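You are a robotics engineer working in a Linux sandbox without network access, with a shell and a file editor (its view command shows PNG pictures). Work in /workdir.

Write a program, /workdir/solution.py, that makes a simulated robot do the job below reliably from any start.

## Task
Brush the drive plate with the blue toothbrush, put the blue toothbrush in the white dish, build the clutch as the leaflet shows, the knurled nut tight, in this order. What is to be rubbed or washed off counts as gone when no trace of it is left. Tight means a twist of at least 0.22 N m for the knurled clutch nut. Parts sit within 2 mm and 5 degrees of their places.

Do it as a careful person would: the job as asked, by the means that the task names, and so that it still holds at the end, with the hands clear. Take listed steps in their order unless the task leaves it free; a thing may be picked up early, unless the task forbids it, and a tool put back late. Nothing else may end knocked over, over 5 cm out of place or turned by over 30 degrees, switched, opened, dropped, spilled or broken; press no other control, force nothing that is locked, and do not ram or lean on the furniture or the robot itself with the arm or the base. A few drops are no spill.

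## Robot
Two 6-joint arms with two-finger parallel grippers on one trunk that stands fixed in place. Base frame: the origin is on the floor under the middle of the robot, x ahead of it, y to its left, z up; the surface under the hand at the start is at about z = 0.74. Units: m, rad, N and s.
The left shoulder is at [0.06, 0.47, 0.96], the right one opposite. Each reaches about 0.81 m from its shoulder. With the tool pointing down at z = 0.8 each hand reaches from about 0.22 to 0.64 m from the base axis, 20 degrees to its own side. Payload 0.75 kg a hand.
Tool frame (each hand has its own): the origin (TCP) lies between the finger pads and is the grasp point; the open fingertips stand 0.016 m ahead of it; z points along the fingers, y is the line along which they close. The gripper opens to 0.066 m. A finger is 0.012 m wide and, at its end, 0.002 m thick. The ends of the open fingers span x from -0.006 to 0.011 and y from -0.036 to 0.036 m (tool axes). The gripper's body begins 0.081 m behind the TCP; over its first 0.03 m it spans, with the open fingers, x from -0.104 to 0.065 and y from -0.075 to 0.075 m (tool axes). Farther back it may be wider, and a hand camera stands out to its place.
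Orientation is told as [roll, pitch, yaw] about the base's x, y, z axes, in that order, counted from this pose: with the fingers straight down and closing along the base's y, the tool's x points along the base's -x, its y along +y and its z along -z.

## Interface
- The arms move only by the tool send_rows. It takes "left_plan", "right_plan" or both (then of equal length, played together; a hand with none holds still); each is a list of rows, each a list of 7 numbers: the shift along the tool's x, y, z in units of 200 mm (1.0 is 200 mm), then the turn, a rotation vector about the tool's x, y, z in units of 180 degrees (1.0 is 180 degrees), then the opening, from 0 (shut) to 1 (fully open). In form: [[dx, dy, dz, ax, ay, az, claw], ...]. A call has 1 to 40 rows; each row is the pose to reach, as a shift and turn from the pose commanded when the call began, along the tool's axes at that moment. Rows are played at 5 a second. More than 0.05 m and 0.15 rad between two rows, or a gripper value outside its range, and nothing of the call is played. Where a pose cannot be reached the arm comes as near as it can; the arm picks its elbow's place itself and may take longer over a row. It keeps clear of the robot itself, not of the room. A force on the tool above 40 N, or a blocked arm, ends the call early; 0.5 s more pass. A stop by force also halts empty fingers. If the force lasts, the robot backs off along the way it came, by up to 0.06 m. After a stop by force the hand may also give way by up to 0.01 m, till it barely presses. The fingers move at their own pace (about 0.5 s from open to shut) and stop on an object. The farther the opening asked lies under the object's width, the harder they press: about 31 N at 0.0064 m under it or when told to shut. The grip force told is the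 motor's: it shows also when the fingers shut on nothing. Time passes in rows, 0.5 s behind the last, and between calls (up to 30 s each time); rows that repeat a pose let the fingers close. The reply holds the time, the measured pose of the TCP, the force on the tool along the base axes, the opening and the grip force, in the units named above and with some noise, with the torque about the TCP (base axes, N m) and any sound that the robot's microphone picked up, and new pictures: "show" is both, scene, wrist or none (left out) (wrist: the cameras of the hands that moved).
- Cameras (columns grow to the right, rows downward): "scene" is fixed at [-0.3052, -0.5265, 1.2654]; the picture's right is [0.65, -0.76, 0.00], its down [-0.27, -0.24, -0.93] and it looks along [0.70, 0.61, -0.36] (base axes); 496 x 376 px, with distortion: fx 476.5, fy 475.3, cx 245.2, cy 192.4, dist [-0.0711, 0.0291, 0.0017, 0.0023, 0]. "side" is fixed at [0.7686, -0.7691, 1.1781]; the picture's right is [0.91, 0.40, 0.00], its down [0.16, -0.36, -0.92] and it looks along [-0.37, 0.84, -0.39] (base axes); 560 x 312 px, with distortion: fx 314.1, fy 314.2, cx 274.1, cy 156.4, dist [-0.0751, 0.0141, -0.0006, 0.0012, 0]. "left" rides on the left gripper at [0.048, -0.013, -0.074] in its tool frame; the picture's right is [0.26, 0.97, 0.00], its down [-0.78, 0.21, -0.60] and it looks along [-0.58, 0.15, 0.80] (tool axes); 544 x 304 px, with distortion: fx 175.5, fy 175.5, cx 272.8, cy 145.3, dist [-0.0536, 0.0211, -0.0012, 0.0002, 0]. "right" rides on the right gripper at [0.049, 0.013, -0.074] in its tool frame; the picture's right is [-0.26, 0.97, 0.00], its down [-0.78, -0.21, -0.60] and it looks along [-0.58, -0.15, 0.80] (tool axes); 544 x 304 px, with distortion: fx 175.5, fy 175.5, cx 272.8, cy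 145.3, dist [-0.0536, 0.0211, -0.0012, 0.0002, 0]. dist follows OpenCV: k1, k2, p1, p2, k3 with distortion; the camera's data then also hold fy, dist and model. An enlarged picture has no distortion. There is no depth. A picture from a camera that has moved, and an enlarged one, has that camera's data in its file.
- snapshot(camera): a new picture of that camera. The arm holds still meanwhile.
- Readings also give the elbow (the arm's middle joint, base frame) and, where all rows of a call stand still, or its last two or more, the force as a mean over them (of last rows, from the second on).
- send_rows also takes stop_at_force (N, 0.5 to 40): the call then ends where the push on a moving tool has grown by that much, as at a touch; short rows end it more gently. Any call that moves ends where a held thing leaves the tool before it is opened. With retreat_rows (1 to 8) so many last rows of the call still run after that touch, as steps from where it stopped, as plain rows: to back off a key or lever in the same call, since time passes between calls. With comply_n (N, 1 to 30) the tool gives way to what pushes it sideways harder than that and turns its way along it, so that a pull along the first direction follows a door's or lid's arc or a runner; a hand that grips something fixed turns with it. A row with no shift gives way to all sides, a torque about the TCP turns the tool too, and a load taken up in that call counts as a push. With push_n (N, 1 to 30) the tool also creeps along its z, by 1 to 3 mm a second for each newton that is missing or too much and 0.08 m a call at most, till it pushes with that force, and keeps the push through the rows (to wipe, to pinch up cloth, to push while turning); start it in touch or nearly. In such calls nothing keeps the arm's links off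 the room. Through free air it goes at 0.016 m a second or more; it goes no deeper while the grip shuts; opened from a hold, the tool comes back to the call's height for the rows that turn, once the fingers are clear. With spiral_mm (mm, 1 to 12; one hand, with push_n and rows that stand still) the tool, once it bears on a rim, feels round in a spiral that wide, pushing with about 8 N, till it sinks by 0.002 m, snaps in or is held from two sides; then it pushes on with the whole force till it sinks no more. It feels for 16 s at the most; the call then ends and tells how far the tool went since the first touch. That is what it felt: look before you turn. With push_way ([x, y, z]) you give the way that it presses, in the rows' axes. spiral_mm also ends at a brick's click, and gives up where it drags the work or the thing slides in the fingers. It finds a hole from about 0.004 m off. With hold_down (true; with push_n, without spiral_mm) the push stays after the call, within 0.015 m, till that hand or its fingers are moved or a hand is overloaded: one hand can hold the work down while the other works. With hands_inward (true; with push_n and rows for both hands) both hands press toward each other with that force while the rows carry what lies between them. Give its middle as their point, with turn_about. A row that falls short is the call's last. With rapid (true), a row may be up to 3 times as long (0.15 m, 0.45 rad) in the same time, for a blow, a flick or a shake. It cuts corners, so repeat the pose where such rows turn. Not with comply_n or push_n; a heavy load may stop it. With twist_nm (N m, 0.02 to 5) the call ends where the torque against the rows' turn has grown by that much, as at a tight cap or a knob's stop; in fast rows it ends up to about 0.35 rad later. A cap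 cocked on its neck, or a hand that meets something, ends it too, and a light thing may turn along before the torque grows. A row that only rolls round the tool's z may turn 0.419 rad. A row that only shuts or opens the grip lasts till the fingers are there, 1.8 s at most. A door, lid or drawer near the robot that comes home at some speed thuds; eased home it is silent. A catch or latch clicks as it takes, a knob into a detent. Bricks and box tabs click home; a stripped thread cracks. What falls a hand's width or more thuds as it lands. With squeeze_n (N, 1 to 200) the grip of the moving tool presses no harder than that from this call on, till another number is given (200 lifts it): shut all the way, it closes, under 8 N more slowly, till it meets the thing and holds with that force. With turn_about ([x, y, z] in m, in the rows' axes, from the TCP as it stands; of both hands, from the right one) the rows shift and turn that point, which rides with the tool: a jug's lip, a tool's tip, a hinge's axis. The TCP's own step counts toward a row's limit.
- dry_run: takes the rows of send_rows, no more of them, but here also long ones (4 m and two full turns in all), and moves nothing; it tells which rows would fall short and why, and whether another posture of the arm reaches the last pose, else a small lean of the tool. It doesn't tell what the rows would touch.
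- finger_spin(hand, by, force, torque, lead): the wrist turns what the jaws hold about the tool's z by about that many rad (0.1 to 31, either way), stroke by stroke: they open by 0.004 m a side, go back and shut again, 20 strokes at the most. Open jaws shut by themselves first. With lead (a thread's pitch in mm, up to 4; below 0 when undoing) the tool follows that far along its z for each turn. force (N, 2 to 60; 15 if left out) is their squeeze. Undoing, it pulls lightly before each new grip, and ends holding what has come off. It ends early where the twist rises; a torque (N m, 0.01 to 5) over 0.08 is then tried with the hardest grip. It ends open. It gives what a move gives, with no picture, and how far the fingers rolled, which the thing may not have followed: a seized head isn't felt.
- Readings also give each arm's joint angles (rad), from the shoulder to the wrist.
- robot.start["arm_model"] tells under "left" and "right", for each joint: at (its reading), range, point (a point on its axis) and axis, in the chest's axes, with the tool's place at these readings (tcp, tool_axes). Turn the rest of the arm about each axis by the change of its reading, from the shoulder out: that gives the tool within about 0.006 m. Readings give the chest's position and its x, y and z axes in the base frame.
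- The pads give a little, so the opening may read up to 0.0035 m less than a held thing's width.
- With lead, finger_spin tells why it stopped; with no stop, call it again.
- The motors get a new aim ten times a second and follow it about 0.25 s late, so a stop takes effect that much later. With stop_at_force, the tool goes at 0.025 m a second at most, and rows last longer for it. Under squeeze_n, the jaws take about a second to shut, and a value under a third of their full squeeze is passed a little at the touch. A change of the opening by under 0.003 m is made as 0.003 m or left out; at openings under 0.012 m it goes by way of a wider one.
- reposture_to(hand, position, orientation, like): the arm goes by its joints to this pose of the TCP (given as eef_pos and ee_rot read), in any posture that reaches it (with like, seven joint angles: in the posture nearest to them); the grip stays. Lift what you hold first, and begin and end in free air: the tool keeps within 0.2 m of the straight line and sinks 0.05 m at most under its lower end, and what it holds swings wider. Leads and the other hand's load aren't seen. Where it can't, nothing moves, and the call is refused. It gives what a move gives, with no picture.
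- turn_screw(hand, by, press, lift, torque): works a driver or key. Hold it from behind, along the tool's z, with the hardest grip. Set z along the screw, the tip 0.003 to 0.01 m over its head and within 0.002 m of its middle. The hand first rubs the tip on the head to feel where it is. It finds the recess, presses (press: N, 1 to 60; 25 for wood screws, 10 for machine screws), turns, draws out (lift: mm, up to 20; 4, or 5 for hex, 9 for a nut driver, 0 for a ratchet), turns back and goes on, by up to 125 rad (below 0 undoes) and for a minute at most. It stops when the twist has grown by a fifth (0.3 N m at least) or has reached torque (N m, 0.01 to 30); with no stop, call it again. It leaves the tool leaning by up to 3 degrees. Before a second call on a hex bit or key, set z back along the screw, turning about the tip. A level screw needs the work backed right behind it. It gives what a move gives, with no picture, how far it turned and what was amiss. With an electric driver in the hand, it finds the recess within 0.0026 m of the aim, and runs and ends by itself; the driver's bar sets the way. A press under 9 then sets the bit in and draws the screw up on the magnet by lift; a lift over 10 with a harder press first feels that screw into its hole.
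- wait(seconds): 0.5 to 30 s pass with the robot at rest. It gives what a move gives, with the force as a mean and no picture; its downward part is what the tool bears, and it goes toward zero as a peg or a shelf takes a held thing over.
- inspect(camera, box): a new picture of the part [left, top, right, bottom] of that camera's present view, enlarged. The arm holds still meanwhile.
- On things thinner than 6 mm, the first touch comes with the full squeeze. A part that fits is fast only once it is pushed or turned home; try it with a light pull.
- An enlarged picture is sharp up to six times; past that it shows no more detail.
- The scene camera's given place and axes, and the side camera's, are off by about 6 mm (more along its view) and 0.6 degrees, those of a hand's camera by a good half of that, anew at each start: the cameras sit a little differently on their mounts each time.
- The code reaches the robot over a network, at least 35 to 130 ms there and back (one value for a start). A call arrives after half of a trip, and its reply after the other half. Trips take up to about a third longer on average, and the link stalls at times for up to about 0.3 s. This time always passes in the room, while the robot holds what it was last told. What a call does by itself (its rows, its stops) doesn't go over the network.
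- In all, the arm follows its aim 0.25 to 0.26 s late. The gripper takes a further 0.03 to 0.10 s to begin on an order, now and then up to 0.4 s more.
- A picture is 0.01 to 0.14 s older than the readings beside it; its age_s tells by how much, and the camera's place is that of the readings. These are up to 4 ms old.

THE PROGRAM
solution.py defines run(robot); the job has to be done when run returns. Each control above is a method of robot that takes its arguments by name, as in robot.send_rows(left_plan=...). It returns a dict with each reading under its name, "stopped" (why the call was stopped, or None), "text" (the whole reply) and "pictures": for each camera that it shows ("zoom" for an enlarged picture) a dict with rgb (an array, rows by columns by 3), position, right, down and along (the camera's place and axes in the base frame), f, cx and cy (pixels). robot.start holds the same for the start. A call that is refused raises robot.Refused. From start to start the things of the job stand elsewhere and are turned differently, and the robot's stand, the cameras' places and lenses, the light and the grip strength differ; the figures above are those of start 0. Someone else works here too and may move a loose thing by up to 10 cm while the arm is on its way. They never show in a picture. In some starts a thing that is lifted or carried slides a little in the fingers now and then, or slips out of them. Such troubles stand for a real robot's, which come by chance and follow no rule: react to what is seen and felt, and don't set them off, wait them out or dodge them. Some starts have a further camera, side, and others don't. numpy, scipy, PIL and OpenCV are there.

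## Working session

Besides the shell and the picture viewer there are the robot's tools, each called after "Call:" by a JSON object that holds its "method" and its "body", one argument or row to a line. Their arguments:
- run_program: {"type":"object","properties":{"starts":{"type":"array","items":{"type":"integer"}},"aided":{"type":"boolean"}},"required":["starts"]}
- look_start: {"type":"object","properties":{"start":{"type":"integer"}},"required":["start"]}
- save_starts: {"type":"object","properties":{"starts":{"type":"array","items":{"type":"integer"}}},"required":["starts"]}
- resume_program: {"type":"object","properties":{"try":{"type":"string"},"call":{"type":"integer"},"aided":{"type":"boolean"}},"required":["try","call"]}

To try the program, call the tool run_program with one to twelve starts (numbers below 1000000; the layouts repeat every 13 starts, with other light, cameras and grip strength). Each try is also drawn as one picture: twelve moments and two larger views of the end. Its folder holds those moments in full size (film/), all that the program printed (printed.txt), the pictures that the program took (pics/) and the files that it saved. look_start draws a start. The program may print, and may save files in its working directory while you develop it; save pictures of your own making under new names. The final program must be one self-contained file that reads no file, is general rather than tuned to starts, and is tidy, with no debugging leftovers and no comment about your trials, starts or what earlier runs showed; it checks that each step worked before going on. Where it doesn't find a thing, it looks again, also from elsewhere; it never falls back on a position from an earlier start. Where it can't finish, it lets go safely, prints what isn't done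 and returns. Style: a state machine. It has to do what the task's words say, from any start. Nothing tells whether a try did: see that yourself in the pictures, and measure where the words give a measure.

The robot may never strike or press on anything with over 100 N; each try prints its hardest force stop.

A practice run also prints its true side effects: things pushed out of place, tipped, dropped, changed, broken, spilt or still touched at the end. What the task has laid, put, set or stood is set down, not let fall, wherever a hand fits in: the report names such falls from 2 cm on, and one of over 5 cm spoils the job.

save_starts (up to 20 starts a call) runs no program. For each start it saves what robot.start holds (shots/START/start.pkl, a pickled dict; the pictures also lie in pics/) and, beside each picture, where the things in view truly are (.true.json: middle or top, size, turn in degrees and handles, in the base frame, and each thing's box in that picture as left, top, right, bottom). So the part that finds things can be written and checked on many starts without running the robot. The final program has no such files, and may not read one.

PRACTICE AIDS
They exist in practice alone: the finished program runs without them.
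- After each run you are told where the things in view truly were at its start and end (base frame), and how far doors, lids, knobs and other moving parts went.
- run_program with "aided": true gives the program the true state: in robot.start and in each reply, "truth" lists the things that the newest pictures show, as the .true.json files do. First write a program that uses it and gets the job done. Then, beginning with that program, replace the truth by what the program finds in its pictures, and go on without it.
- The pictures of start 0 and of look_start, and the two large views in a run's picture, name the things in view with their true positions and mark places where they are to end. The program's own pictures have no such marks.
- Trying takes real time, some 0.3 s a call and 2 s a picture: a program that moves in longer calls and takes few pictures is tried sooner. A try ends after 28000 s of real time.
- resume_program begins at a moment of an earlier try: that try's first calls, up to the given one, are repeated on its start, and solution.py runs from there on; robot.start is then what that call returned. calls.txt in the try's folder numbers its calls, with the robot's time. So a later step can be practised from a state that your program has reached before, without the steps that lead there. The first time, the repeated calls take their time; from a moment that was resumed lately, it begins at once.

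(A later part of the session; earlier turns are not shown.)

```bash
cd /workdir; sed -n '/== knurled/,$p' runs/021_start0/out.txt | cut -c1-220 | head -90; sed -n '/== friction/,/== spring cover/p' runs/021_start0/out.txt | cut -c1-170 | head -120
```

```text
== knurled nut 924.3
  111 sight knurled nut 0.54 0.89 88 [-0.04 -0.58  0.19 -0.   -0.01 -0.03] 
 plan t 0 h -16 s0.416 | t 0 h  -1 s0.535 0.0 w35 False
  112 sight knurled nut 0.50 0.76 76 [-0.14  0.04  0.06 -0.01 -0.01 -0.01] 
  take [-3.87  2.12 -2.26] [-2.7  1.3  2.4] w52.9
  take [-0.54 -0.05 -0.2 ] [-0.5 -0.1  1.7] w52.9
  closed [-0.18  0.46 -0.1 ] [ 0.5 -0.2 -0.4] w32.8
  113 hold knurled nut 0.47 0.81 67 [ 0.29 -0.56  0.42 -0.05 -0.51  0.23] w32.8
  114 hold knurled nut 0.48 0.78 64 [-0.54  0.17  0.39  0.23  0.15  0.08] w32.8
range 165.48975367373535 -104.5102463262645
  115 hold knurled nut 0.34 0.71 58 [ 0.11 -1.15  0.26 -0.   -0.06  0.04] w32.8
  116 sight jig 0.40 0.94 45 [-0.03  1.01  0.38 -0.18 -0.18 -0.15] 
  peck [-0.15 -1.1  -5.02] [0. 0. 0.] [0. 0. 0.] [ 2.8 -1.6  3.3] w32.8
entered True
  down [-0.05 -1.1  97.48] [ 1.1 -1.5  3.9]
  TRUTH knurled nut [([0, 0, 104], 174.0, 0)]
  turn 0 0.12 True [ 0.28 -1.11 96.59] yaw 92 [ 4.9 -3.8 -4. ] [-0.04 -0.01  0.02] w32.8 979.3
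  TRUTH knurled nut [([0, 0, 103], -95.0, 0)]
  regrip [-0.81 -0.02 96.94] yaw -0 [ 2.2 -1.  -0.3] [ 0.01  0.   -0.03] w32.4 986.7
  turn 1 0.12 True [-1.22 -1.44 95.7 ] yaw 92 [ 6.  -4.5  0.9] [-0.14  0.25  0.06] w32.4 995.5
  regrip [-0.67  0.54 93.85] yaw -0 [ 4.3 -1.6 -0.7] [ 0.17  0.12 -0.02] w32.4 1002.9
  turn 2 0.12 True [-1.27 -1.52 92.7 ] yaw 92 [ 1.8 -2.  -0.1] [-0.45 -0.12  0.05] w32.4 1012.5
  TRUTH knurled nut [([0, 0, 102], 85.0, 0)]
  regrip [-0.71  0.76 92.44] yaw -0 [ 3.2 -1.2  0.3] [ 0.17  0.17 -0.02] w32.8 1019.9
  turn 3 0.12 True [-1.55 -1.76 91.41] yaw 92 [ 5.1 -3.6 -1.6] [-0.29  0.11  0.11] w32.4 1028.7
  regrip [-0.69  1.23 90.96] yaw -0 [-0.8  0.3 -0.6] [-0.08 -0.15  0.01] w32.8 1036.1
  turn 4 0.12 True [-1.8  -1.75 90.01] yaw 92 [ 1.2 -0.9 -1.2] [-0.43 -0.18  0.08] w32.4 1045.3
  TRUTH knurled nut [([0, 0, 100], -95.0, 0)]
  regrip [-0.76  0.82 90.36] yaw -0 [ 4.7 -3.2 -0.2] [0.02 0.09 0.05] w32.4 1052.7
  turn 5 0.12 True [-1.47 -1.73 89.2 ] yaw 92 [-1.6  1.1 -2.2] [-0.46 -0.24  0.05] w32.4 1061.5
  regrip [-0.69  0.87 89.64] yaw -0 [ 4.8 -3.   1.2] [0.22 0.32 0.06] w32.4 1068.9
  turn 6 0.12 True [-1.79 -1.71 88.7 ] yaw 92 [ 2.5 -2.  -2.8] [-0.33 -0.04  0.04] w32.4 1078.5
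  TRUTH knurled nut [([0, 0, 98], 85.0, 0)]
  regrip [-0.26 -0.56 90.37] yaw -0 [ 2.2 -1.6  0.3] [ 0.07 -0.17  0.03] w32.8 1085.9
   TEXT stopped in row 13 (left hand): the torque grew by the amount asked; the commanded pose is now the measured one
  turn 7 0.12 False [-0.17 -1.41 89.43] yaw 123 [ 3.5 -1.1  2.9] [ 0.11  0.33 -0.21] w32.8 1093.8
  TRUTH knurled nut [([0, 0, 97], -154.0, 0)]
   mean [0.15, 0.34, -0.14] [2.7, -2.1, 2.3]
  regrip [-0.67  0.86 92.35] yaw 2 [ 0.5  0.  -0.7] [-0.12  0.09  0.  ] w34.6 1101.8
   TEXT stopped in row 10 (left hand): the torque grew by the amount asked; the commanded pose is now the measured one
  turn 8 0.2 False [-0.25  1.5  92.66] yaw -12 [ 3.3 -1.6  1.4] [ 0.08  0.44 -0.12] w32.8 1104.8
  TRUTH knurled nut [([0, 0, 97], -155.0, 0)]
   mean [0.0, 0.31, -0.13] [2.7, -1.9, 0.9]
  regrip [-0.76  0.69 92.43] yaw 1 [-2.7  2.3 -0.4] [-0.16  0.08 -0.02] w34.6 1110.1
   TEXT stopped in row 16 (left hand): the torque grew by the amount asked; the commanded pose is now the measured one
  turn 9 0.3 False [ 0.13  0.47 92.56] yaw -22 [ 3.8 -2.4  2.1] [0.21 0.44 0.  ] w32.4 1114.8
  TRUTH knurled nut [([0, 0, 97], -165.0, 0)]
   mean [0.13, 0.46, -0.01] [3.5, -3.2, 2.0]
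  regrip [-0.67  0.43 92.86] yaw 1 [0.3 1.  3.6] [-0.01  0.28  0.04] w35.3 1120.3
   TEXT stopped in row 23 (left hand): the torque grew by the amount asked; the commanded pose is now the measured one
  turn 10 0.4 False [ 0.39  1.23 92.78] yaw -33 [ 3.2 -1.1  0.9] [ 0.01  0.23 -0.06] w32.4 1127.1
  TRUTH knurled nut [([0, 0, 97], -176.0, 0)]
   mean [0.22, 0.41, -0.09] [3.4, -2.5, 3.6]
  regrip [-0.92  1.25 91.65] yaw 1 [ 3.4 -1.8  2.2] [-0.02  0.25  0.1 ] w34.6 1132.6
  turn 11 0.5 True [ 4.02  5.58 91.35] yaw -52 [ 0.6  0.4 -0.7] [0.27 0.17 0.43] w34.2 1142.6
  regrip [-0.56  0.14 92.26] yaw 1 [-1.2  0.1 -0.5] [-0.03 -0.13  0.03] w33.8 1147.2
   TEXT stopped in row 4 (left hand): the torque grew by the amount asked; the commanded pose is now the measured one
  turn 12 0.5 False [-0.39  0.08 92.29] yaw 0 [ 2.8 -2.5  2.3] [0.08 0.15 0.02] w33.8 1148.7
  TRUTH knurled nut [([0, 0, 97], 179.0, 0)]
   mean [0.07, 0.23, 0.01] [2.7, -1.7, 2.1]
  117 sight knurled nut 0.46 0.85 74 [ 0.13  0.85 -1.38  0.09 -0.21  0.  ] 
  TRUTH knurled nut [([0, 0, 97], 179.0, 0)]
  TRUTH spring [([-14, 35, 66], 14.0, 0), ([19, 34, 66], 15.0, 0), ([-31, -22, 66], 120.0, 0), ([-36, 11, 66], 31.0, 0), ([-2, -38, 66], -149.0, 0), ([29, -25, 66], 76.0, 0), ([38, 6, 66], -120.0, 0)]
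  TRUTH spring cover [([-1, 1, 83], 128.0, 0)]
  TRUTH knurled nut [([0, 0, 97], 179.0, 0)]
== friction disc 207.6
  26 sight friction disc 0.47 0.99 260 [-0.65 -1.95  0.19  0.39 -0.5   0.06] 
 plan t18 h  10 s0.515 | t18 h  33 s0.497 0.6 w24 False
  27 sight friction disc 0.51 0.93 187 [ 0.33  0.2   0.28 -0.24  0.04  0.22] 
  take [-0.79  0.37 -0.62] [-0.3  0.3  0.8] w36.0
  closed [-1.02  0.21 -0.9 ] [-1.   0.   0.8] w23.4
  28 hold friction disc 0.45 0.93 153 [ 0.76 -0.54  0.16 -0.09 -0.    0.29] w23.4
  29 hold friction disc 0.57 0.92 149 [ 0.24 -0.44  0.25 -0.1   0.11  0.02] w23.4
  30 hold friction disc 0.55 0.92 149 [-0.06 -0.18  0.19  0.02 -0.06  0.08] w23.4
  31 sight jig 0.34 0.81 83 [-0.03  0.04  1.47 -0.08 -0.45 -0.06] 
  disc [-0.08  0.35  0.49] yaw 0.1 dip 5.0 [-0.8 -0.2  2.2]
  32 sight friction disc 0.45 0.95 191 [ 0.27 -0.47 -0.14 -0.37  0.41 -1.62] 
  TRUTH friction disc [([0, 0, 48], -92.0, 0)]
== steel disc 259.9
  33 sight steel disc 0.59 0.91 285 [-1.3   1.27 -0.39 -0.09  0.02  0.25] 
 plan t40 h  29 s0.568 | t40 h  89 s0.501 3.1 w23 False
  34 sight steel disc 0.47 0.93 194 [-0.41  0.8   0.54  0.13  0.08  0.08] 
  take [-0.65  0.12 -0.31] [-5.4  4.4  2.1] w34.9
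  closed [ 0.26 -0.2  -0.1 ] [-2.5  3.1 -0.2] w22.0
  35 hold steel disc 0.38 0.90 145 [-0.06  0.68  0.39  0.28  0.05 -0.08] w22.0
  36 hold steel disc 0.40 0.93 151 [ 0.01  0.32 -0.08  0.07 -0.13 -0.01] w22.0
  37 hold steel disc 0.42 0.86 142 [-0.15  0.6   0.23  0.1  -0.07  0.15] w22.0
  38 sight jig 0.34 0.82 62 [ 0.56  0.67  1.    0.01 -0.31 -0.11] 
  disc [-0.28 -0.35 -0.01] yaw -0.0 dip 5.0 [ 0.1 -0.1  2.1]
  39 sight steel disc 0.56 0.98 169 [ 0.05 -0.89 -1.26 -0.13  0.18 -1.47] 
  TRUTH steel disc [([0, 0, 51], -32.0, 0)]
== friction disc 309.2
  40 sight friction disc 0.47 0.98 258 [ 0.52 -3.14 -0.85  0.23 -0.68 -0.15] 
 plan t 0 h  -8 s0.452 | t 0 h -12 s0.520 0.3 w24 False
  41 sight friction disc 0.50 1.00 200 [ 0.25 -0.27  0.36  0.18 -0.01  0.08] 
  take [-2.28 -0.59 -0.23] [-0.7 -0.3  3.2] w36.0
  take [0.61 0.91 0.85] [1.  0.8 1.3] w36.0
  take [-0.13 -0.98  0.35] [0.  0.3 1.7] w36.0
  closed [-0.22  0.32  0.24] [ 0.3 -0.1  1.1] w23.4
  42 hold friction disc 0.53 0.98 165 [ 0.1  -0.26 -0.23 -0.15  0.17  0.36] w23.4
  43 hold friction disc 0.52 0.95 157 [ 0.07 -0.24  0.22 -0.11 -0.06  0.15] w23.4
  44 hold friction disc 0.52 0.92 154 [ 0.37 -0.08 -0.08  0.27 -0.04 -0.03] w23.4
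  45 sight jig 0.36 0.80 76 [ 0.02 -0.45 -1.6  -0.44  0.93 -0.22] 
  disc [ 1.87 -0.69  0.34] yaw -0.2 dip 2.9 [ 0.8 -0.2  2.8]
  disc [ 0.09  0.23 -0.1 ] yaw 0.4 dip 2.9 [-0.3 -0.2  5.5]
  46 sight friction disc 0.50 0.95 226 [ 0.31  0.17 -0.19 -0.23 -0.15  0.56] 
  TRUTH friction disc [([0, -1, 48], -92.0, 0), ([0, -1, 53], -135.0, 0)]
== drive plate 364.6
  47 sight drive plate 0.42 0.84 279 [-0.84  0.28 -0.48  0.25  0.11 -0.09] 
 plan t 0 h -77 s0.560 | t 0 h  74 s0.530 0.5 w28 False
  48 sight drive plate 0.46 0.82 245 [ 0.49  0.56  0.09 -0.15  0.25  0.04] 
  take [-0.86  2.11 -0.82] [-3.3  5.6  1.7] w46.1
  take [1.09 0.61 0.81] [-2.2  3.8  1.9] w46.1
  take [ 0.1  -1.07  1.41] [-0.4 -0.9  1.7] w46.1
  take [ 1.47 -0.94  1.32] [-0.5 -1.   1.2] w46.1
  take [ 0.58 -1.25  1.62] [ 0.6 -1.7  1.5] w46.1
  closed [ 0.65 -1.08  1.49] [ 3.8 -6.6  5.1] w28.4
  49 hold drive plate 0.43 0.69 142 [ 0.48  0.34 -0.52 -0.62  0.45 -0.04] w28.4
  50 hold drive plate 0.41 0.50 102 [-0.15  0.18  0.04  0.1  -0.22  0.02] w28.4
  51 hold drive plate 0.40 0.46 95 [-0.44  0.45 -0.27  0.12  0.01  0.09] w28.4
  52 sight jig -1.00 0.00 0 [ 0.   -0.3   0.05 -0.   -0.01 -0.05] 
  peck [-0.59  0.28 -5.15] [0. 0. 0.] [0. 0. 0.] [ 1.1 -0.5 -1.7] w28.4
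  peck [-0.1   0.89 -5.15] [0. 0. 0.] [0. 0. 0.] [ 0.5  0.5 -1. ] w28.4
  settle [ 0.55  0.27 -0.86] [-0.2  0.2 -1.2] w28.4
  53 sight drive plate 0.30 0.72 233 [-0.31  0.04 -3.86 -0.4   0.43 -0.11] 
  TRUTH drive plate [([0, 0, 69], -90.0, 0)]
  54 sight drive plate 0.30 0.71 232 [-0.31 -0.08 -3.6  -0.29  0.16 -0.13] 
== spring 441.4
  55 sight spring 0.48 0.92 82 [ 0.56  0.99 -0.19 -0.03  0.03  0.07] 
 plan t25 h  39 s0.573 | t25 h -49 s0.505 1.2 w10 False
  56 sight spring 0.43 0.95 88 [ 0.3   0.61  0.   -0.    0.05  0.04] 
  take [ 1.11  1.27 -2.27] [-3.3  1.9  1.2] w25.9
  take [-1.07 -0.25  0.3 ] [-3.3  3.   2. ] w25.9
  closed [ 2.21 -2.03  2.58] [ 3.1 -2.5 -0.1] w10.4
  57 hold spring 0.42 0.90 50 [ 2.32  1.98  2.22 -0.82 -0.08 -0.45] w10.4
  58 hold spring 0.46 0.95 52 [ 0.18 -0.57  0.37  0.58 -0.45  0.21] w10.4
  59 hold spring 0.52 0.97 54 [ 0.43 -0.58  0.4   0.15 -0.07 -0.  ] w10.4
  60 sight drive plate 0.40 0.61 90 [ 0.83 -0.3  -0.12 -0.05  0.03  0.15] 
  peck [ 0.3   0.18 -2.92] [0. 0. 0.] [0. 0. 0.] [0.5 0.7 4. ] w10.4
  settle [0.8  0.14 1.29] [0.5 0.  4.7] w10.4
  61 sight spring 0.48 0.98 59 [-0.17  0.14  3.81 -1.34 -0.2  -0.  ] 
  TRUTH spring [([38, 5, 66], -120.0, 0)]
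== spring 506.0
  62 sight spring 0.47 0.97 85 [ 1.12  0.12 -0.3   0.03  0.03  0.08] 
 plan t25 h -37 s0.559 | t25 h -16 s0.481 2.7 w10 False
  63 sight spring 0.51 0.97 90 [-0.37  0.16  0.35  0.01 -0.05 -0.05] 
  take [-0.16  2.29  0.47] [-1.9  0.3  1.8] w25.9
  take [-3.23  0.96 -4.75] [-6.5  2.1  1.3] w25.9
  take [-0.16  0.25 -0.54] [-4.5  0.6  2.2] w25.9
  closed [ 0.73 -0.69 -0.65] [ 6.6 -3.   1.7] w10.4
  64 hold spring 0.52 0.93 51 [-0.55 -0.14 -0.28 -0.21  0.19 -0.51] w10.4
  65 hold spring 0.48 0.90 50 [-0.23  0.66 -0.39  0.09  0.16 -0.03] w10.4
  66 hold spring 0.49 0.89 32 [-0.15  0.37  0.4  -0.06 -0.16  0.04] w10.4
  67 sight drive plate 0.45 0.65 82 [-0.33  0.25 -0.04 -0.04  0.03 -0.15] 
  peck [ 0.07  0.51 -3.08] [0. 0. 0.] [0. 0. 0.] [-1.8  0.7  5.2] w10.4
  settle [0.75 0.26 1.14] [-1.5  0.4  6.6] w10.4
  68 sight spring 0.46 0.95 62 [ 0.38 -0.26  3.58  0.92 -0.14 -0.  ] 
  TRUTH spring [([29, -26, 66], 76.0, 0)]
== spring 566.6
  69 sight spring 0.49 0.95 79 [ 0.81 -0.5  -0.52  0.01 -0.01  0.04] 
 plan t10 h  18 s0.560 | t10 h  -1 s0.458 0.1 w10 False
  70 sight spring 0.47 0.93 80 [-0.1  -0.    0.06  0.04  0.   -0.01] 
  take [1.73 1.12 1.52] [0.7 0.1 2.5] w25.9
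  take [-1.99 -2.41  0.55] [0.5 0.1 1.7] w25.9
  take [-2.29  1.04 -2.27] [-1.2  0.6  2.2] w25.9
  take [-0.58  3.2  -3.91] [-5.1  4.8  1.8] w25.9
  take [ 0.81 -2.63  3.95] [ 1.6 -0.4  1.9] w25.9
  closed [ 1.44 -1.89  3.72] [ 2.7 -1.9  0.1] w10.4
  71 hold spring 0.42 0.93 50 [-0.09 -0.68  0.04 -0.76  1.52 -0.35] w10.4
  72 hold spring 0.33 0.80 43 [-0.59  0.1   0.3  -0.02 -0.    0.14] w10.4
  73 hold spring 0.41 0.91 49 [-0.36  0.03  0.21 -0.2  -0.14  0.02] w10.4
  74 sight drive plate 0.39 0.48 56 [-0.39  0.23 -0.06 -0.04  0.03  0.06] 
  peck [-0.68  0.44  0.48] [0. 0. 0.] [0. 0. 0.] [-3.   2.1  9.9] w10.4
  peck [ 0.79 -2.25  0.59] [ 0.2 -0.2  0. ] [ 0.34 -0.22  0.  ] [-2.6  0.4 10.4] w10.4
  peck [-0.31 -0.16  0.2 ] [ 0.2 -0.2  0. ] [0.04 0.81 0.  ] [-1.4  1.1  7. ] w10.4
  peck [ 0.98 -0.19 -2.5 ] [0.6 0.  0. ] [0.3  0.79 0.  ] [ 0.5 -0.8  5. ] w10.4
  settle [ 1.67 -0.71  1.69] [-1.9  1.8 12.7] w10.4
  75 sight spring 0.48 0.98 63 [ 0.13  0.26  3.46  0.26  0.32 -0.  ] 
  TRUTH spring [([-36, 11, 66], 31.0, 0)]
== spring 637.3
  76 sight spring 0.41 0.96 78 [-1.47  2.65 -0.12  0.03  0.02  0.09] 
 plan t10 h -12 s0.523 | t10 h  -4 s0.466 0.2 w10 False
  77 sight spring 0.44 0.94 80 [-0.05 -0.03  0.02  0.02  0.02 -0.01] 
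  take [-0.64  1.56  1.3 ] [0.8 0.8 2.2] w25.9
  take [ 0.72  0.44 -0.8 ] [0.9 0.4 2.3] w25.9
```

```bash
cd /workdir && wc -l src/*.py exp/dev2.py exp/e7.py exp/e9.py mock.py && cat src/a_geom.py src/b_kin.py src/c_shape.py src/d_parts.py
```

```text
    85 src/a_geom.py
    50 src/b_kin.py
    99 src/c_shape.py
   184 src/d_parts.py
   173 src/e_view.py
    67 src/f_hand.py
   205 src/g_arm.py
   111 src/h_map.py
   101 src/i_chart.py
    87 src/i_world.py
   101 src/j_plan.py
   248 src/k_hand.py
   238 src/m_job.py
    42 exp/dev2.py
   118 exp/e7.py
   124 exp/e9.py
    52 mock.py
  2085 total
import cv2
import numpy as np
from scipy.ndimage import label
from scipy.spatial import cKDTree
from scipy.spatial.transform import Rotation

MM = 1e-3
DEG = np.pi / 180
UP = np.array([0.0, 0.0, 1.0])
FINGERS_DOWN = np.diag([-1.0, 1.0, -1.0])


# ----------------------------------------------------------------------------- poses

def rot(vector):
    return cv2.Rodrigues(np.asarray(vector, float))[0]


def rotvec(matrix):
    return Rotation.from_matrix(matrix[:3, :3]).as_rotvec()


def pose(place=(0, 0, 0), axes=None):
    T = np.eye(4)
    T[:3, 3] = place
    if axes is not None:
        T[:3, :3] = axes
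    return T


def flat(x, y, z, yaw=0.0):
    return pose((x, y, z), rot(UP * yaw))


def inv(T):
    return pose(-T[:3, :3].T @ T[:3, 3], T[:3, :3].T)


def move(T, points):
    return np.asarray(points) @ T[:3, :3].T + T[:3, 3]


def shifted(T, shift):
    return pose(T[:3, 3] + shift, T[:3, :3])


def nudge(step):
    """The pose that shifts by step[:3] and turns by step[3:]."""
    return pose(step[:3], rot(step[3:]))


def step_of(T):
    return np.r_[T[:3, 3], rotvec(T)]


def carry(T):
    """The matrix that takes a small step from the frame T to the frame that T is given in."""
    R = T[:3, :3]
    return np.block([[R, np.cross(T[:3, 3], R.T).T], [np.zeros((3, 3)), R]])


def yaw_of(T):
    return np.arctan2(T[1, 0], T[0, 0])


def tilt_of(T):
    return np.arccos(np.clip(abs(T[2, 2]), 0, 1))


def wrap(angle, period=2 * np.pi):
    return (angle + period / 2) % period - period / 2


def unit(v):
    return v / np.maximum(np.linalg.norm(v, axis=-1, keepdims=True), 1e-12)


def polar(radius, angle, z=0.0):
    radius, angle, z = np.broadcast_arrays(radius, angle, z)
    return np.stack([radius * np.cos(angle), radius * np.sin(angle), z], -1)


def length(v):
    return float(np.linalg.norm(v))


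# ----------------------------------------------------------------------------- kinematics

class Chain:
    """The joints of one arm, from the model that the robot gives of itself."""

    JOINTS = [0, 1, 3, 4, 5, 6]

    def __init__(self, model, chest):
        at = np.array(model["at"])[self.JOINTS]
        self.limits = np.array(model["range"])[self.JOINTS]
        self.axes = unit(np.array(model["axis"])[self.JOINTS])
        self.points = np.array(model["point"])[self.JOINTS] + chest
        self.tool = pose(np.array(model["tcp"]) + chest,
                         Rotation.from_matrix(np.array(model["tool_axes"]).T).as_matrix())
        self.tool, self.points, self.axes = self.forward(-at)
        self.shoulder = self.points[1]
        self.upper = self.points[2] - self.shoulder
        self.fore = length(self.points[4] - self.points[2])
        self.hand = length(self.tool[:3, 3] - self.points[4])

    def forward(self, q):
        """The tool's pose, and a point on and the axis of each joint."""
        T, points, axes = np.eye(4), [], []
        for angle, point, axis in zip(q, self.points, self.axes):
            points.append(move(T, point))
            axes.append(T[:3, :3] @ axis)
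            R = rot(axis * angle)
            T = T @ pose(point - R @ point, R)
        return T @ self.tool, np.array(points), np.array(axes)

    def stretch(self, T):
        """The wrist's distance from the shoulder."""
        return length(T[:3, 3] - self.hand * T[:3, 2] - self.shoulder)

    def inverse(self, T):
        """The joint angles for a pose, with the elbow up and the wrist bent down."""
        w = T[:3, 3] - self.hand * T[:3, 2] - self.shoulder
        a, b, d = length(self.upper), self.fore, length(w)
        bend = np.arccos(np.clip((d * d - a * a - b * b) / (2 * a * b), -1, 1))
        lean = np.arctan2(self.upper[0], self.upper[2])
        aim = np.arctan2(np.hypot(w[0], w[1]), w[2])
        swing = np.arctan2(w[1], w[0])
        pitch = aim - np.arctan2(b * np.sin(bend), a + b * np.cos(bend)) - lean
        forearm = rot(UP * swing) @ rot([0, pitch + bend + lean, 0])
        M = forearm.T @ T[:3, :3] @ self.tool[:3, :3].T
        q = np.array([swing, pitch, bend + lean, np.arctan2(M[1, 2], M[0, 2]),
                      np.arccos(np.clip(M[2, 2], -1, 1)), np.arctan2(M[2, 1], -M[2, 0])])
        return q * np.sign(self.axes[np.arange(6), [2, 1, 1, 2, 1, 2]])


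# ----------------------------------------------------------------------------- shapes

class Shape:
    """The edges and the solid bulk of a part. It is built in mm and used in m."""

    def __init__(self, period=0.0):
        self.period = period            # turn after which it looks the same; 0 if round
        self.rows = np.zeros((0, 11))   # point, tangent, side it is seen from, weight, plain side
        self.walls = []                 # radius, bottom, top: outlines that follow the eye
        self.solids = []                # bore, radius, bottom, top
        self.blocks = []                # lowest and highest corner

    def add(self, points, tangents, side=(0, 0, 0), weight=1.0, plain=0):
        points = np.asarray(points, float) * MM
        columns = [np.broadcast_to(c, points.shape) for c in (points, tangents, side)]
        columns.append(np.tile([weight, plain], (len(points), 1)))
        self.rows = np.r_[self.rows, np.hstack(columns)]

    def ring(self, radius, z, count, side=0, centre=(0, 0, 0), gaps=None, weight=1.0, plain=0):
        """A circle. side: +1 if seen only from outside, -1 if only from across its middle.
        gaps: (number, first angle, width) of the stretches left out.
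        plain: +1 if the picture is plain just outside of it, -1 if just inside."""
        angle = (np.arange(count) + 0.5) * 2 * np.pi / count
        if gaps:
            angle = angle[np.abs(wrap(angle - gaps[1], 2 * np.pi / gaps[0])) * radius > gaps[2] / 2]
        self.add(polar(radius, angle, z) + centre, polar(1, angle + np.pi / 2),
                 side * polar(1, angle), weight, plain)

    def line(self, start, end, count, side=(0, 0, 0), turns=(0.0,), weight=1.0, plain=0):
        start, end = np.array(start, float), np.array(end, float)
        points = start + np.outer((np.arange(count) + 0.5) / count, end - start)
        for turn in turns:
            R = rot(UP * turn)
            self.add(points @ R.T, R @ unit(end - start), R @ np.array(side, float), weight, plain)

    def body(self, bore, radius, bottom, top, wall=0):
        self.solids.append(np.array([bore, radius, bottom, top]) * MM)
        if wall:
            self.walls.append((radius * MM, bottom * MM, top * MM, wall))

    def block(self, low, high):
        self.blocks.append(np.array([low, high]) * MM)

    def distance(self, points):
        """How far each point is from the bulk; below 0 inside."""
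        radius, z = np.hypot(points[:, 0], points[:, 1]), points[:, 2]
        beyond = [np.c_[radius - outer, bore - radius if bore else -z, np.maximum(z - top, bottom - z)]
                  for bore, outer, bottom, top in self.solids]
        beyond = np.array(beyond + [np.maximum(low - points, points - high) for low, high in self.blocks])
        return np.min(np.linalg.norm(beyond.clip(0), axis=2) + beyond.max(2).clip(None, 0), 0)

    def hull(self):
        """Points on the rims and edges of the bulk."""
        rims = [polar(radius, spokes(16), z) for _, radius, *levels in self.solids for z in levels]
        for low, high in self.blocks:
            ticks = [np.linspace(a, b, 2 + int((b - a) / 0.015)) for a, b in zip(low, high)]
            rims.append(np.stack(np.meshgrid(*ticks), -1).reshape(-1, 3))
        return np.vstack(rims)

    def edges(self, eye):
        """The edges' points, tangents, weights (0 where hidden from the eye) and plain sides."""
        rows = [self.rows]
        for radius, bottom, top, count in self.walls:
            across = np.arccos(min(1.0, radius / max(length(eye[:2]), 1e-6)))
            steep = across < 0.3
            for sign in (-1, 1):
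                z = bottom + (top - bottom) * (np.arange(count) + 0.5) / count
                wall = np.zeros((count, 11))
                wall[:, :3] = polar(radius, np.arctan2(eye[1], eye[0]) + sign * across, z)
                wall[:, 5], wall[:, 9] = 1.0, 0.0 if steep else 1.0
                rows.append(wall)
        rows = np.vstack(rows)
        points = rows[:, :3]
        shown = (np.sum((eye - points) * rows[:, 6:9], 1) >= 0) & ~self.hides(points, eye)
        return points, rows[:, 3:6], rows[:, 9] * shown, rows[:, 10]

    def hides(self, points, eye, grown=-0.25 * MM):
        """Whether the bulk stands between each point and the eye."""
        ray = eye - points
        ray[:, 2] = np.where(np.abs(ray[:, 2]) < 1e-9, 1e-9, ray[:, 2])
        nearest = -np.sum(points[:, :2] * ray[:, :2], 1) / (np.sum(ray[:, :2] ** 2, 1) + 1e-12)
        hidden = np.zeros(len(points), bool)

        def radius_at(t):
            return np.linalg.norm(points[:, :2] + t[:, None] * ray[:, :2], axis=1)

        for bore, radius, bottom, top in self.solids:
            a = (bottom - grown - points[:, 2]) / ray[:, 2]
            b = (top + grown - points[:, 2]) / ray[:, 2]
            enter, leave = np.maximum(np.minimum(a, b), 0), np.minimum(np.maximum(a, b), 1)
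            hidden |= ((enter < leave) & (radius_at(np.clip(nearest, enter, leave)) < radius + grown)
                       & (np.maximum(radius_at(enter), radius_at(leave)) > bore - grown))
        return hidden


def spokes(count, first=0.0):
    return first + np.arange(count) * 2 * np.pi / count


# ----------------------------------------------------------------------------- the parts

TABLE = 0.74
REST = 14 * MM                  # height of the wooden rests under the discs
KEY = -np.pi / 2                # where the jig's key points


HOLES = polar(38.04, spokes(7, -4.0 * DEG)) * MM        # the spring holes, from the keyway on


def jig_shape():
    s, sides, notches = Shape(2 * np.pi), spokes(4), spokes(6, KEY)
    s.line((69.15, -65, 10.2), (69.15, 65, 10.2), 24, (-1, 0, 0), sides)
    s.line((69.15, -65, 0), (69.15, 65, 0), 24, (1, 0, 0), sides)
    for side in sides:
        s.ring(5.25, 14.9, 12, -1, polar(83.35, side + np.pi / 4))
    s.ring(51.3, 45.8, 120, -1)
    s.ring(51.3, 40.2, 120, 1)
    s.ring(29.55, 54.65, 90, -1, gaps=(6, KEY, 9.2))
    s.ring(29.55, 45.8, 90, 1, gaps=(6, KEY, 9.2))
    s.line((25.4, -3, 54.65), (25.4, 3, 54.65), 3, (-1, 0, 0), notches)
    for sign in (1, -1):
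        s.line((25.9, 4.1 * sign, 53.65), (28.9, 4.1 * sign, 53.65), 2, (0, sign, 0), notches)
        s.line((29.25, 4.1 * sign, 46.8), (29.25, 4.1 * sign, 52.6), 3, (1, 0, 0), notches)
        s.line((1.6 * sign, -10, 55.6), (1.6 * sign, -10, 66), 4)
    s.ring(7.85, 54.65, 20, 1)
    s.ring(4.95, 102.5, 20)
    s.block((-70, -70, 0), (70, 70, 15))
    s.body(0, 23.2, 10, 40.2)
    s.body(0, 51.3, 40.2, 45.8)
    s.body(0, 29.1, 45.8, 54.65)
    s.body(0, 7.85, 54.65, 88.5, 10)
    s.body(0, 5.85, 88.5, 102.5, 4)
    return s


def friction_shape():
    s, tabs = Shape(np.pi / 4), spokes(8)
    s.ring(49.45, 3.45, 128)
    s.ring(30.8, 3.45, 96)
    s.line((54.45, -5, 2.6), (54.45, 5, 2.6), 4, (-1, 0, 0), tabs)
    for sign in (1, -1):
        s.line((50.5, 5.95 * sign, 2.6), (54, 5.95 * sign, 2.6), 2, (0, -sign, 0), tabs)
    s.body(30.8, 49.45, 0, 3.45)
    return s


def steel_shape():
    s, teeth = Shape(np.pi / 3), spokes(6)
    s.ring(50, 2.05, 128)
    s.ring(50, 0.5, 128, 1)
    s.ring(30.35, 2.05, 96, gaps=(6, 0, 8.2))
    s.ring(30.35, 0.5, 96, -1, gaps=(6, 0, 8.2))
    s.line((26.65, -2.6, 2.05), (26.65, 2.6, 2.05), 3, turns=teeth)
    for sign in (1, -1):
        s.line((27.1, 3.1 * sign, 2.05), (29.6, 3.1 * sign, 2.05), 2, (0, -sign, 0), teeth)
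    s.body(30.35, 50, 0.5, 2.05)
    return s


def plate_shape():
    s, tabs = Shape(2 * np.pi), spokes(8, 16.3 * DEG)
    s.ring(56.85, 6.15, 128, gaps=(8, tabs[0], 17), plain=1)
    s.line((61.2, -5.9, 6.95), (61.2, 5.9, 6.95), 4, (-1, 0, 0), tabs)
    s.line((55.2, -5.9, 6.95), (55.2, 5.9, 6.95), 4, turns=tabs, plain=1)
    for sign in (1, -1):
        s.line((56.2, 6.9 * sign, 6.95), (60.7, 6.9 * sign, 6.95), 3, (0, -sign, 0), tabs)
    for hole in HOLES:
        s.ring(6.2, 6.15, 20, 0, hole / MM, plain=-1)
    s.ring(2.45, 6.15, 12, 0, polar(49.8, 176.3 * DEG), plain=-1)
    s.ring(9.8, 34.25, 30, gaps=(1, 0, 7), plain=-1)
    s.body(9.8, 14.2, 6.15, 34.25)
    s.body(9.8, 56.85, 3, 6.15)
    s.body(9.8, 19, 6.15, 8)
    return s


def cover_shape():
    s = Shape()
    s.ring(46.55, 3.0, 128, -1)
    s.ring(46.55, 0.85, 128, 1)
    s.ring(20.6, 12.8, 64)
    s.ring(20.6, 3.0, 64, 1)
    s.ring(14.2, 12.8, 48)
    s.body(14.2, 46.55, 0.85, 3.0)
    s.body(14.2, 20.6, 3.0, 12.8, 3)
    return s


def nut_shape():
    s = Shape()
    s.ring(17.5, 14.5, 80, weight=0.5)
    s.ring(17.5, 0.5, 80, 1, weight=0.5)
    s.ring(6.2, 14.5, 40)
    s.body(6.2, 17.5, 0.5, 14.5, 6)
    return s


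def spring_shape():
    s = Shape()
    s.ring(5.72, 22.1, 40, -1)
    s.ring(5.72, 0.5, 40, 1)
    s.ring(3.85, 22.1, 30)
    s.body(3.85, 5.76, 0.5, 22.1, 12)
    return s


def brush_shape():
    """The brush as it lies on its rest: the head toward +x, the bristles down."""
    s = Shape(2 * np.pi)
    side = [(-95, 0), (-93.5, 4), (-88, 6.8), (-60, 6.7), (-20, 5.7), (-3, 5.8), (28, 3.1), (39, 3.1),
            (51, 6.2), (84, 5.9), (92.5, 3.6), (95, 0)]
    for (a, u), (b, v) in zip(side, side[1:]):
        for sign in (1, -1):
            s.line((a, u * sign, 20 - 0.022 * a), (b, v * sign, 20 - 0.022 * b), 2 + int((b - a) / 3))
    s.block((-95, -7, 16), (45, 7, 26))
    s.block((45, -6, 4.5), (89, 6, 20))
    s.block((89, -4, 14), (95, 4, 19))
    return s


def brush_rest_shape():
    s = Shape(np.pi)
    for x in (-42.5, 42.5):
        for sign in (1, -1):
            s.line((x + 4.8 * sign, -20, 16), (x + 4.8 * sign, 20, 16), 10)
            s.line((x - 4, 20 * sign, 16), (x + 4, 20 * sign, 16), 3)
    s.block((-48, -20, 0), (48, 20, 16))
    return s


def disc_rest_shape():
    s, both = Shape(np.pi), spokes(2)
    for y in (24, 32):
        s.line((-50, y, 14), (50, y, 14), 40, turns=both)
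    s.line((50, 24, 14), (50, 32, 14), 4, turns=both)
    s.line((10, -22, 4), (10, 22, 4), 18, turns=both)
    s.block((-50, 24, 0), (50, 32, 14))
    s.block((-50, -32, 0), (50, -24, 14))
    s.block((-10, -24, 0), (10, 24, 4))
    return s


def dish_shape():
    s, both = Shape(np.pi), spokes(2)
    s.line((-108, 50, 19), (108, 50, 19), 60, turns=both)
    s.line((120, -38, 19), (120, 38, 19), 24, turns=both)
    s.block((-120, -50, 0), (120, 50, 4))
    for sign in (1, -1):
        s.block((-120, 47.5 * sign - 2.5, 0), (120, 47.5 * sign + 2.5, 20))
        s.block((117.5 * sign - 2.5, -50, 0), (117.5 * sign + 2.5, 50, 20))
    return s


def leaflet_shape():
    """The board, from the middle of its lower edge."""
    s = Shape(2 * np.pi)
    s.block((0, -215, 0), (15, 215, 300))
    return s


class Kind:
    """A sort of thing: its shape, and the upright cylinder that holds it."""

    def __init__(self, name, shape):
        self.name, self.shape, self.points = name, shape, shape.hull()
        self.radius = np.linalg.norm(self.points[:, :2], axis=1).max()
        self.height = self.points[:, 2].max()


JIG = Kind("jig", jig_shape())
FRICTION = Kind("friction disc", friction_shape())
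STEEL = Kind("steel disc", steel_shape())
PLATE = Kind("drive plate", plate_shape())
COVER = Kind("spring cover", cover_shape())
NUT = Kind("knurled nut", nut_shape())
SPRING = Kind("spring", spring_shape())
BRUSH = Kind("toothbrush", brush_shape())
BRUSH_REST = Kind("brush rest", brush_rest_shape())
DISC_REST = Kind("disc rest", disc_rest_shape())
DISH = Kind("dish", dish_shape())
LEAFLET = Kind("leaflet", leaflet_shape())
LEAFLET_LEAN = 25 * DEG
```

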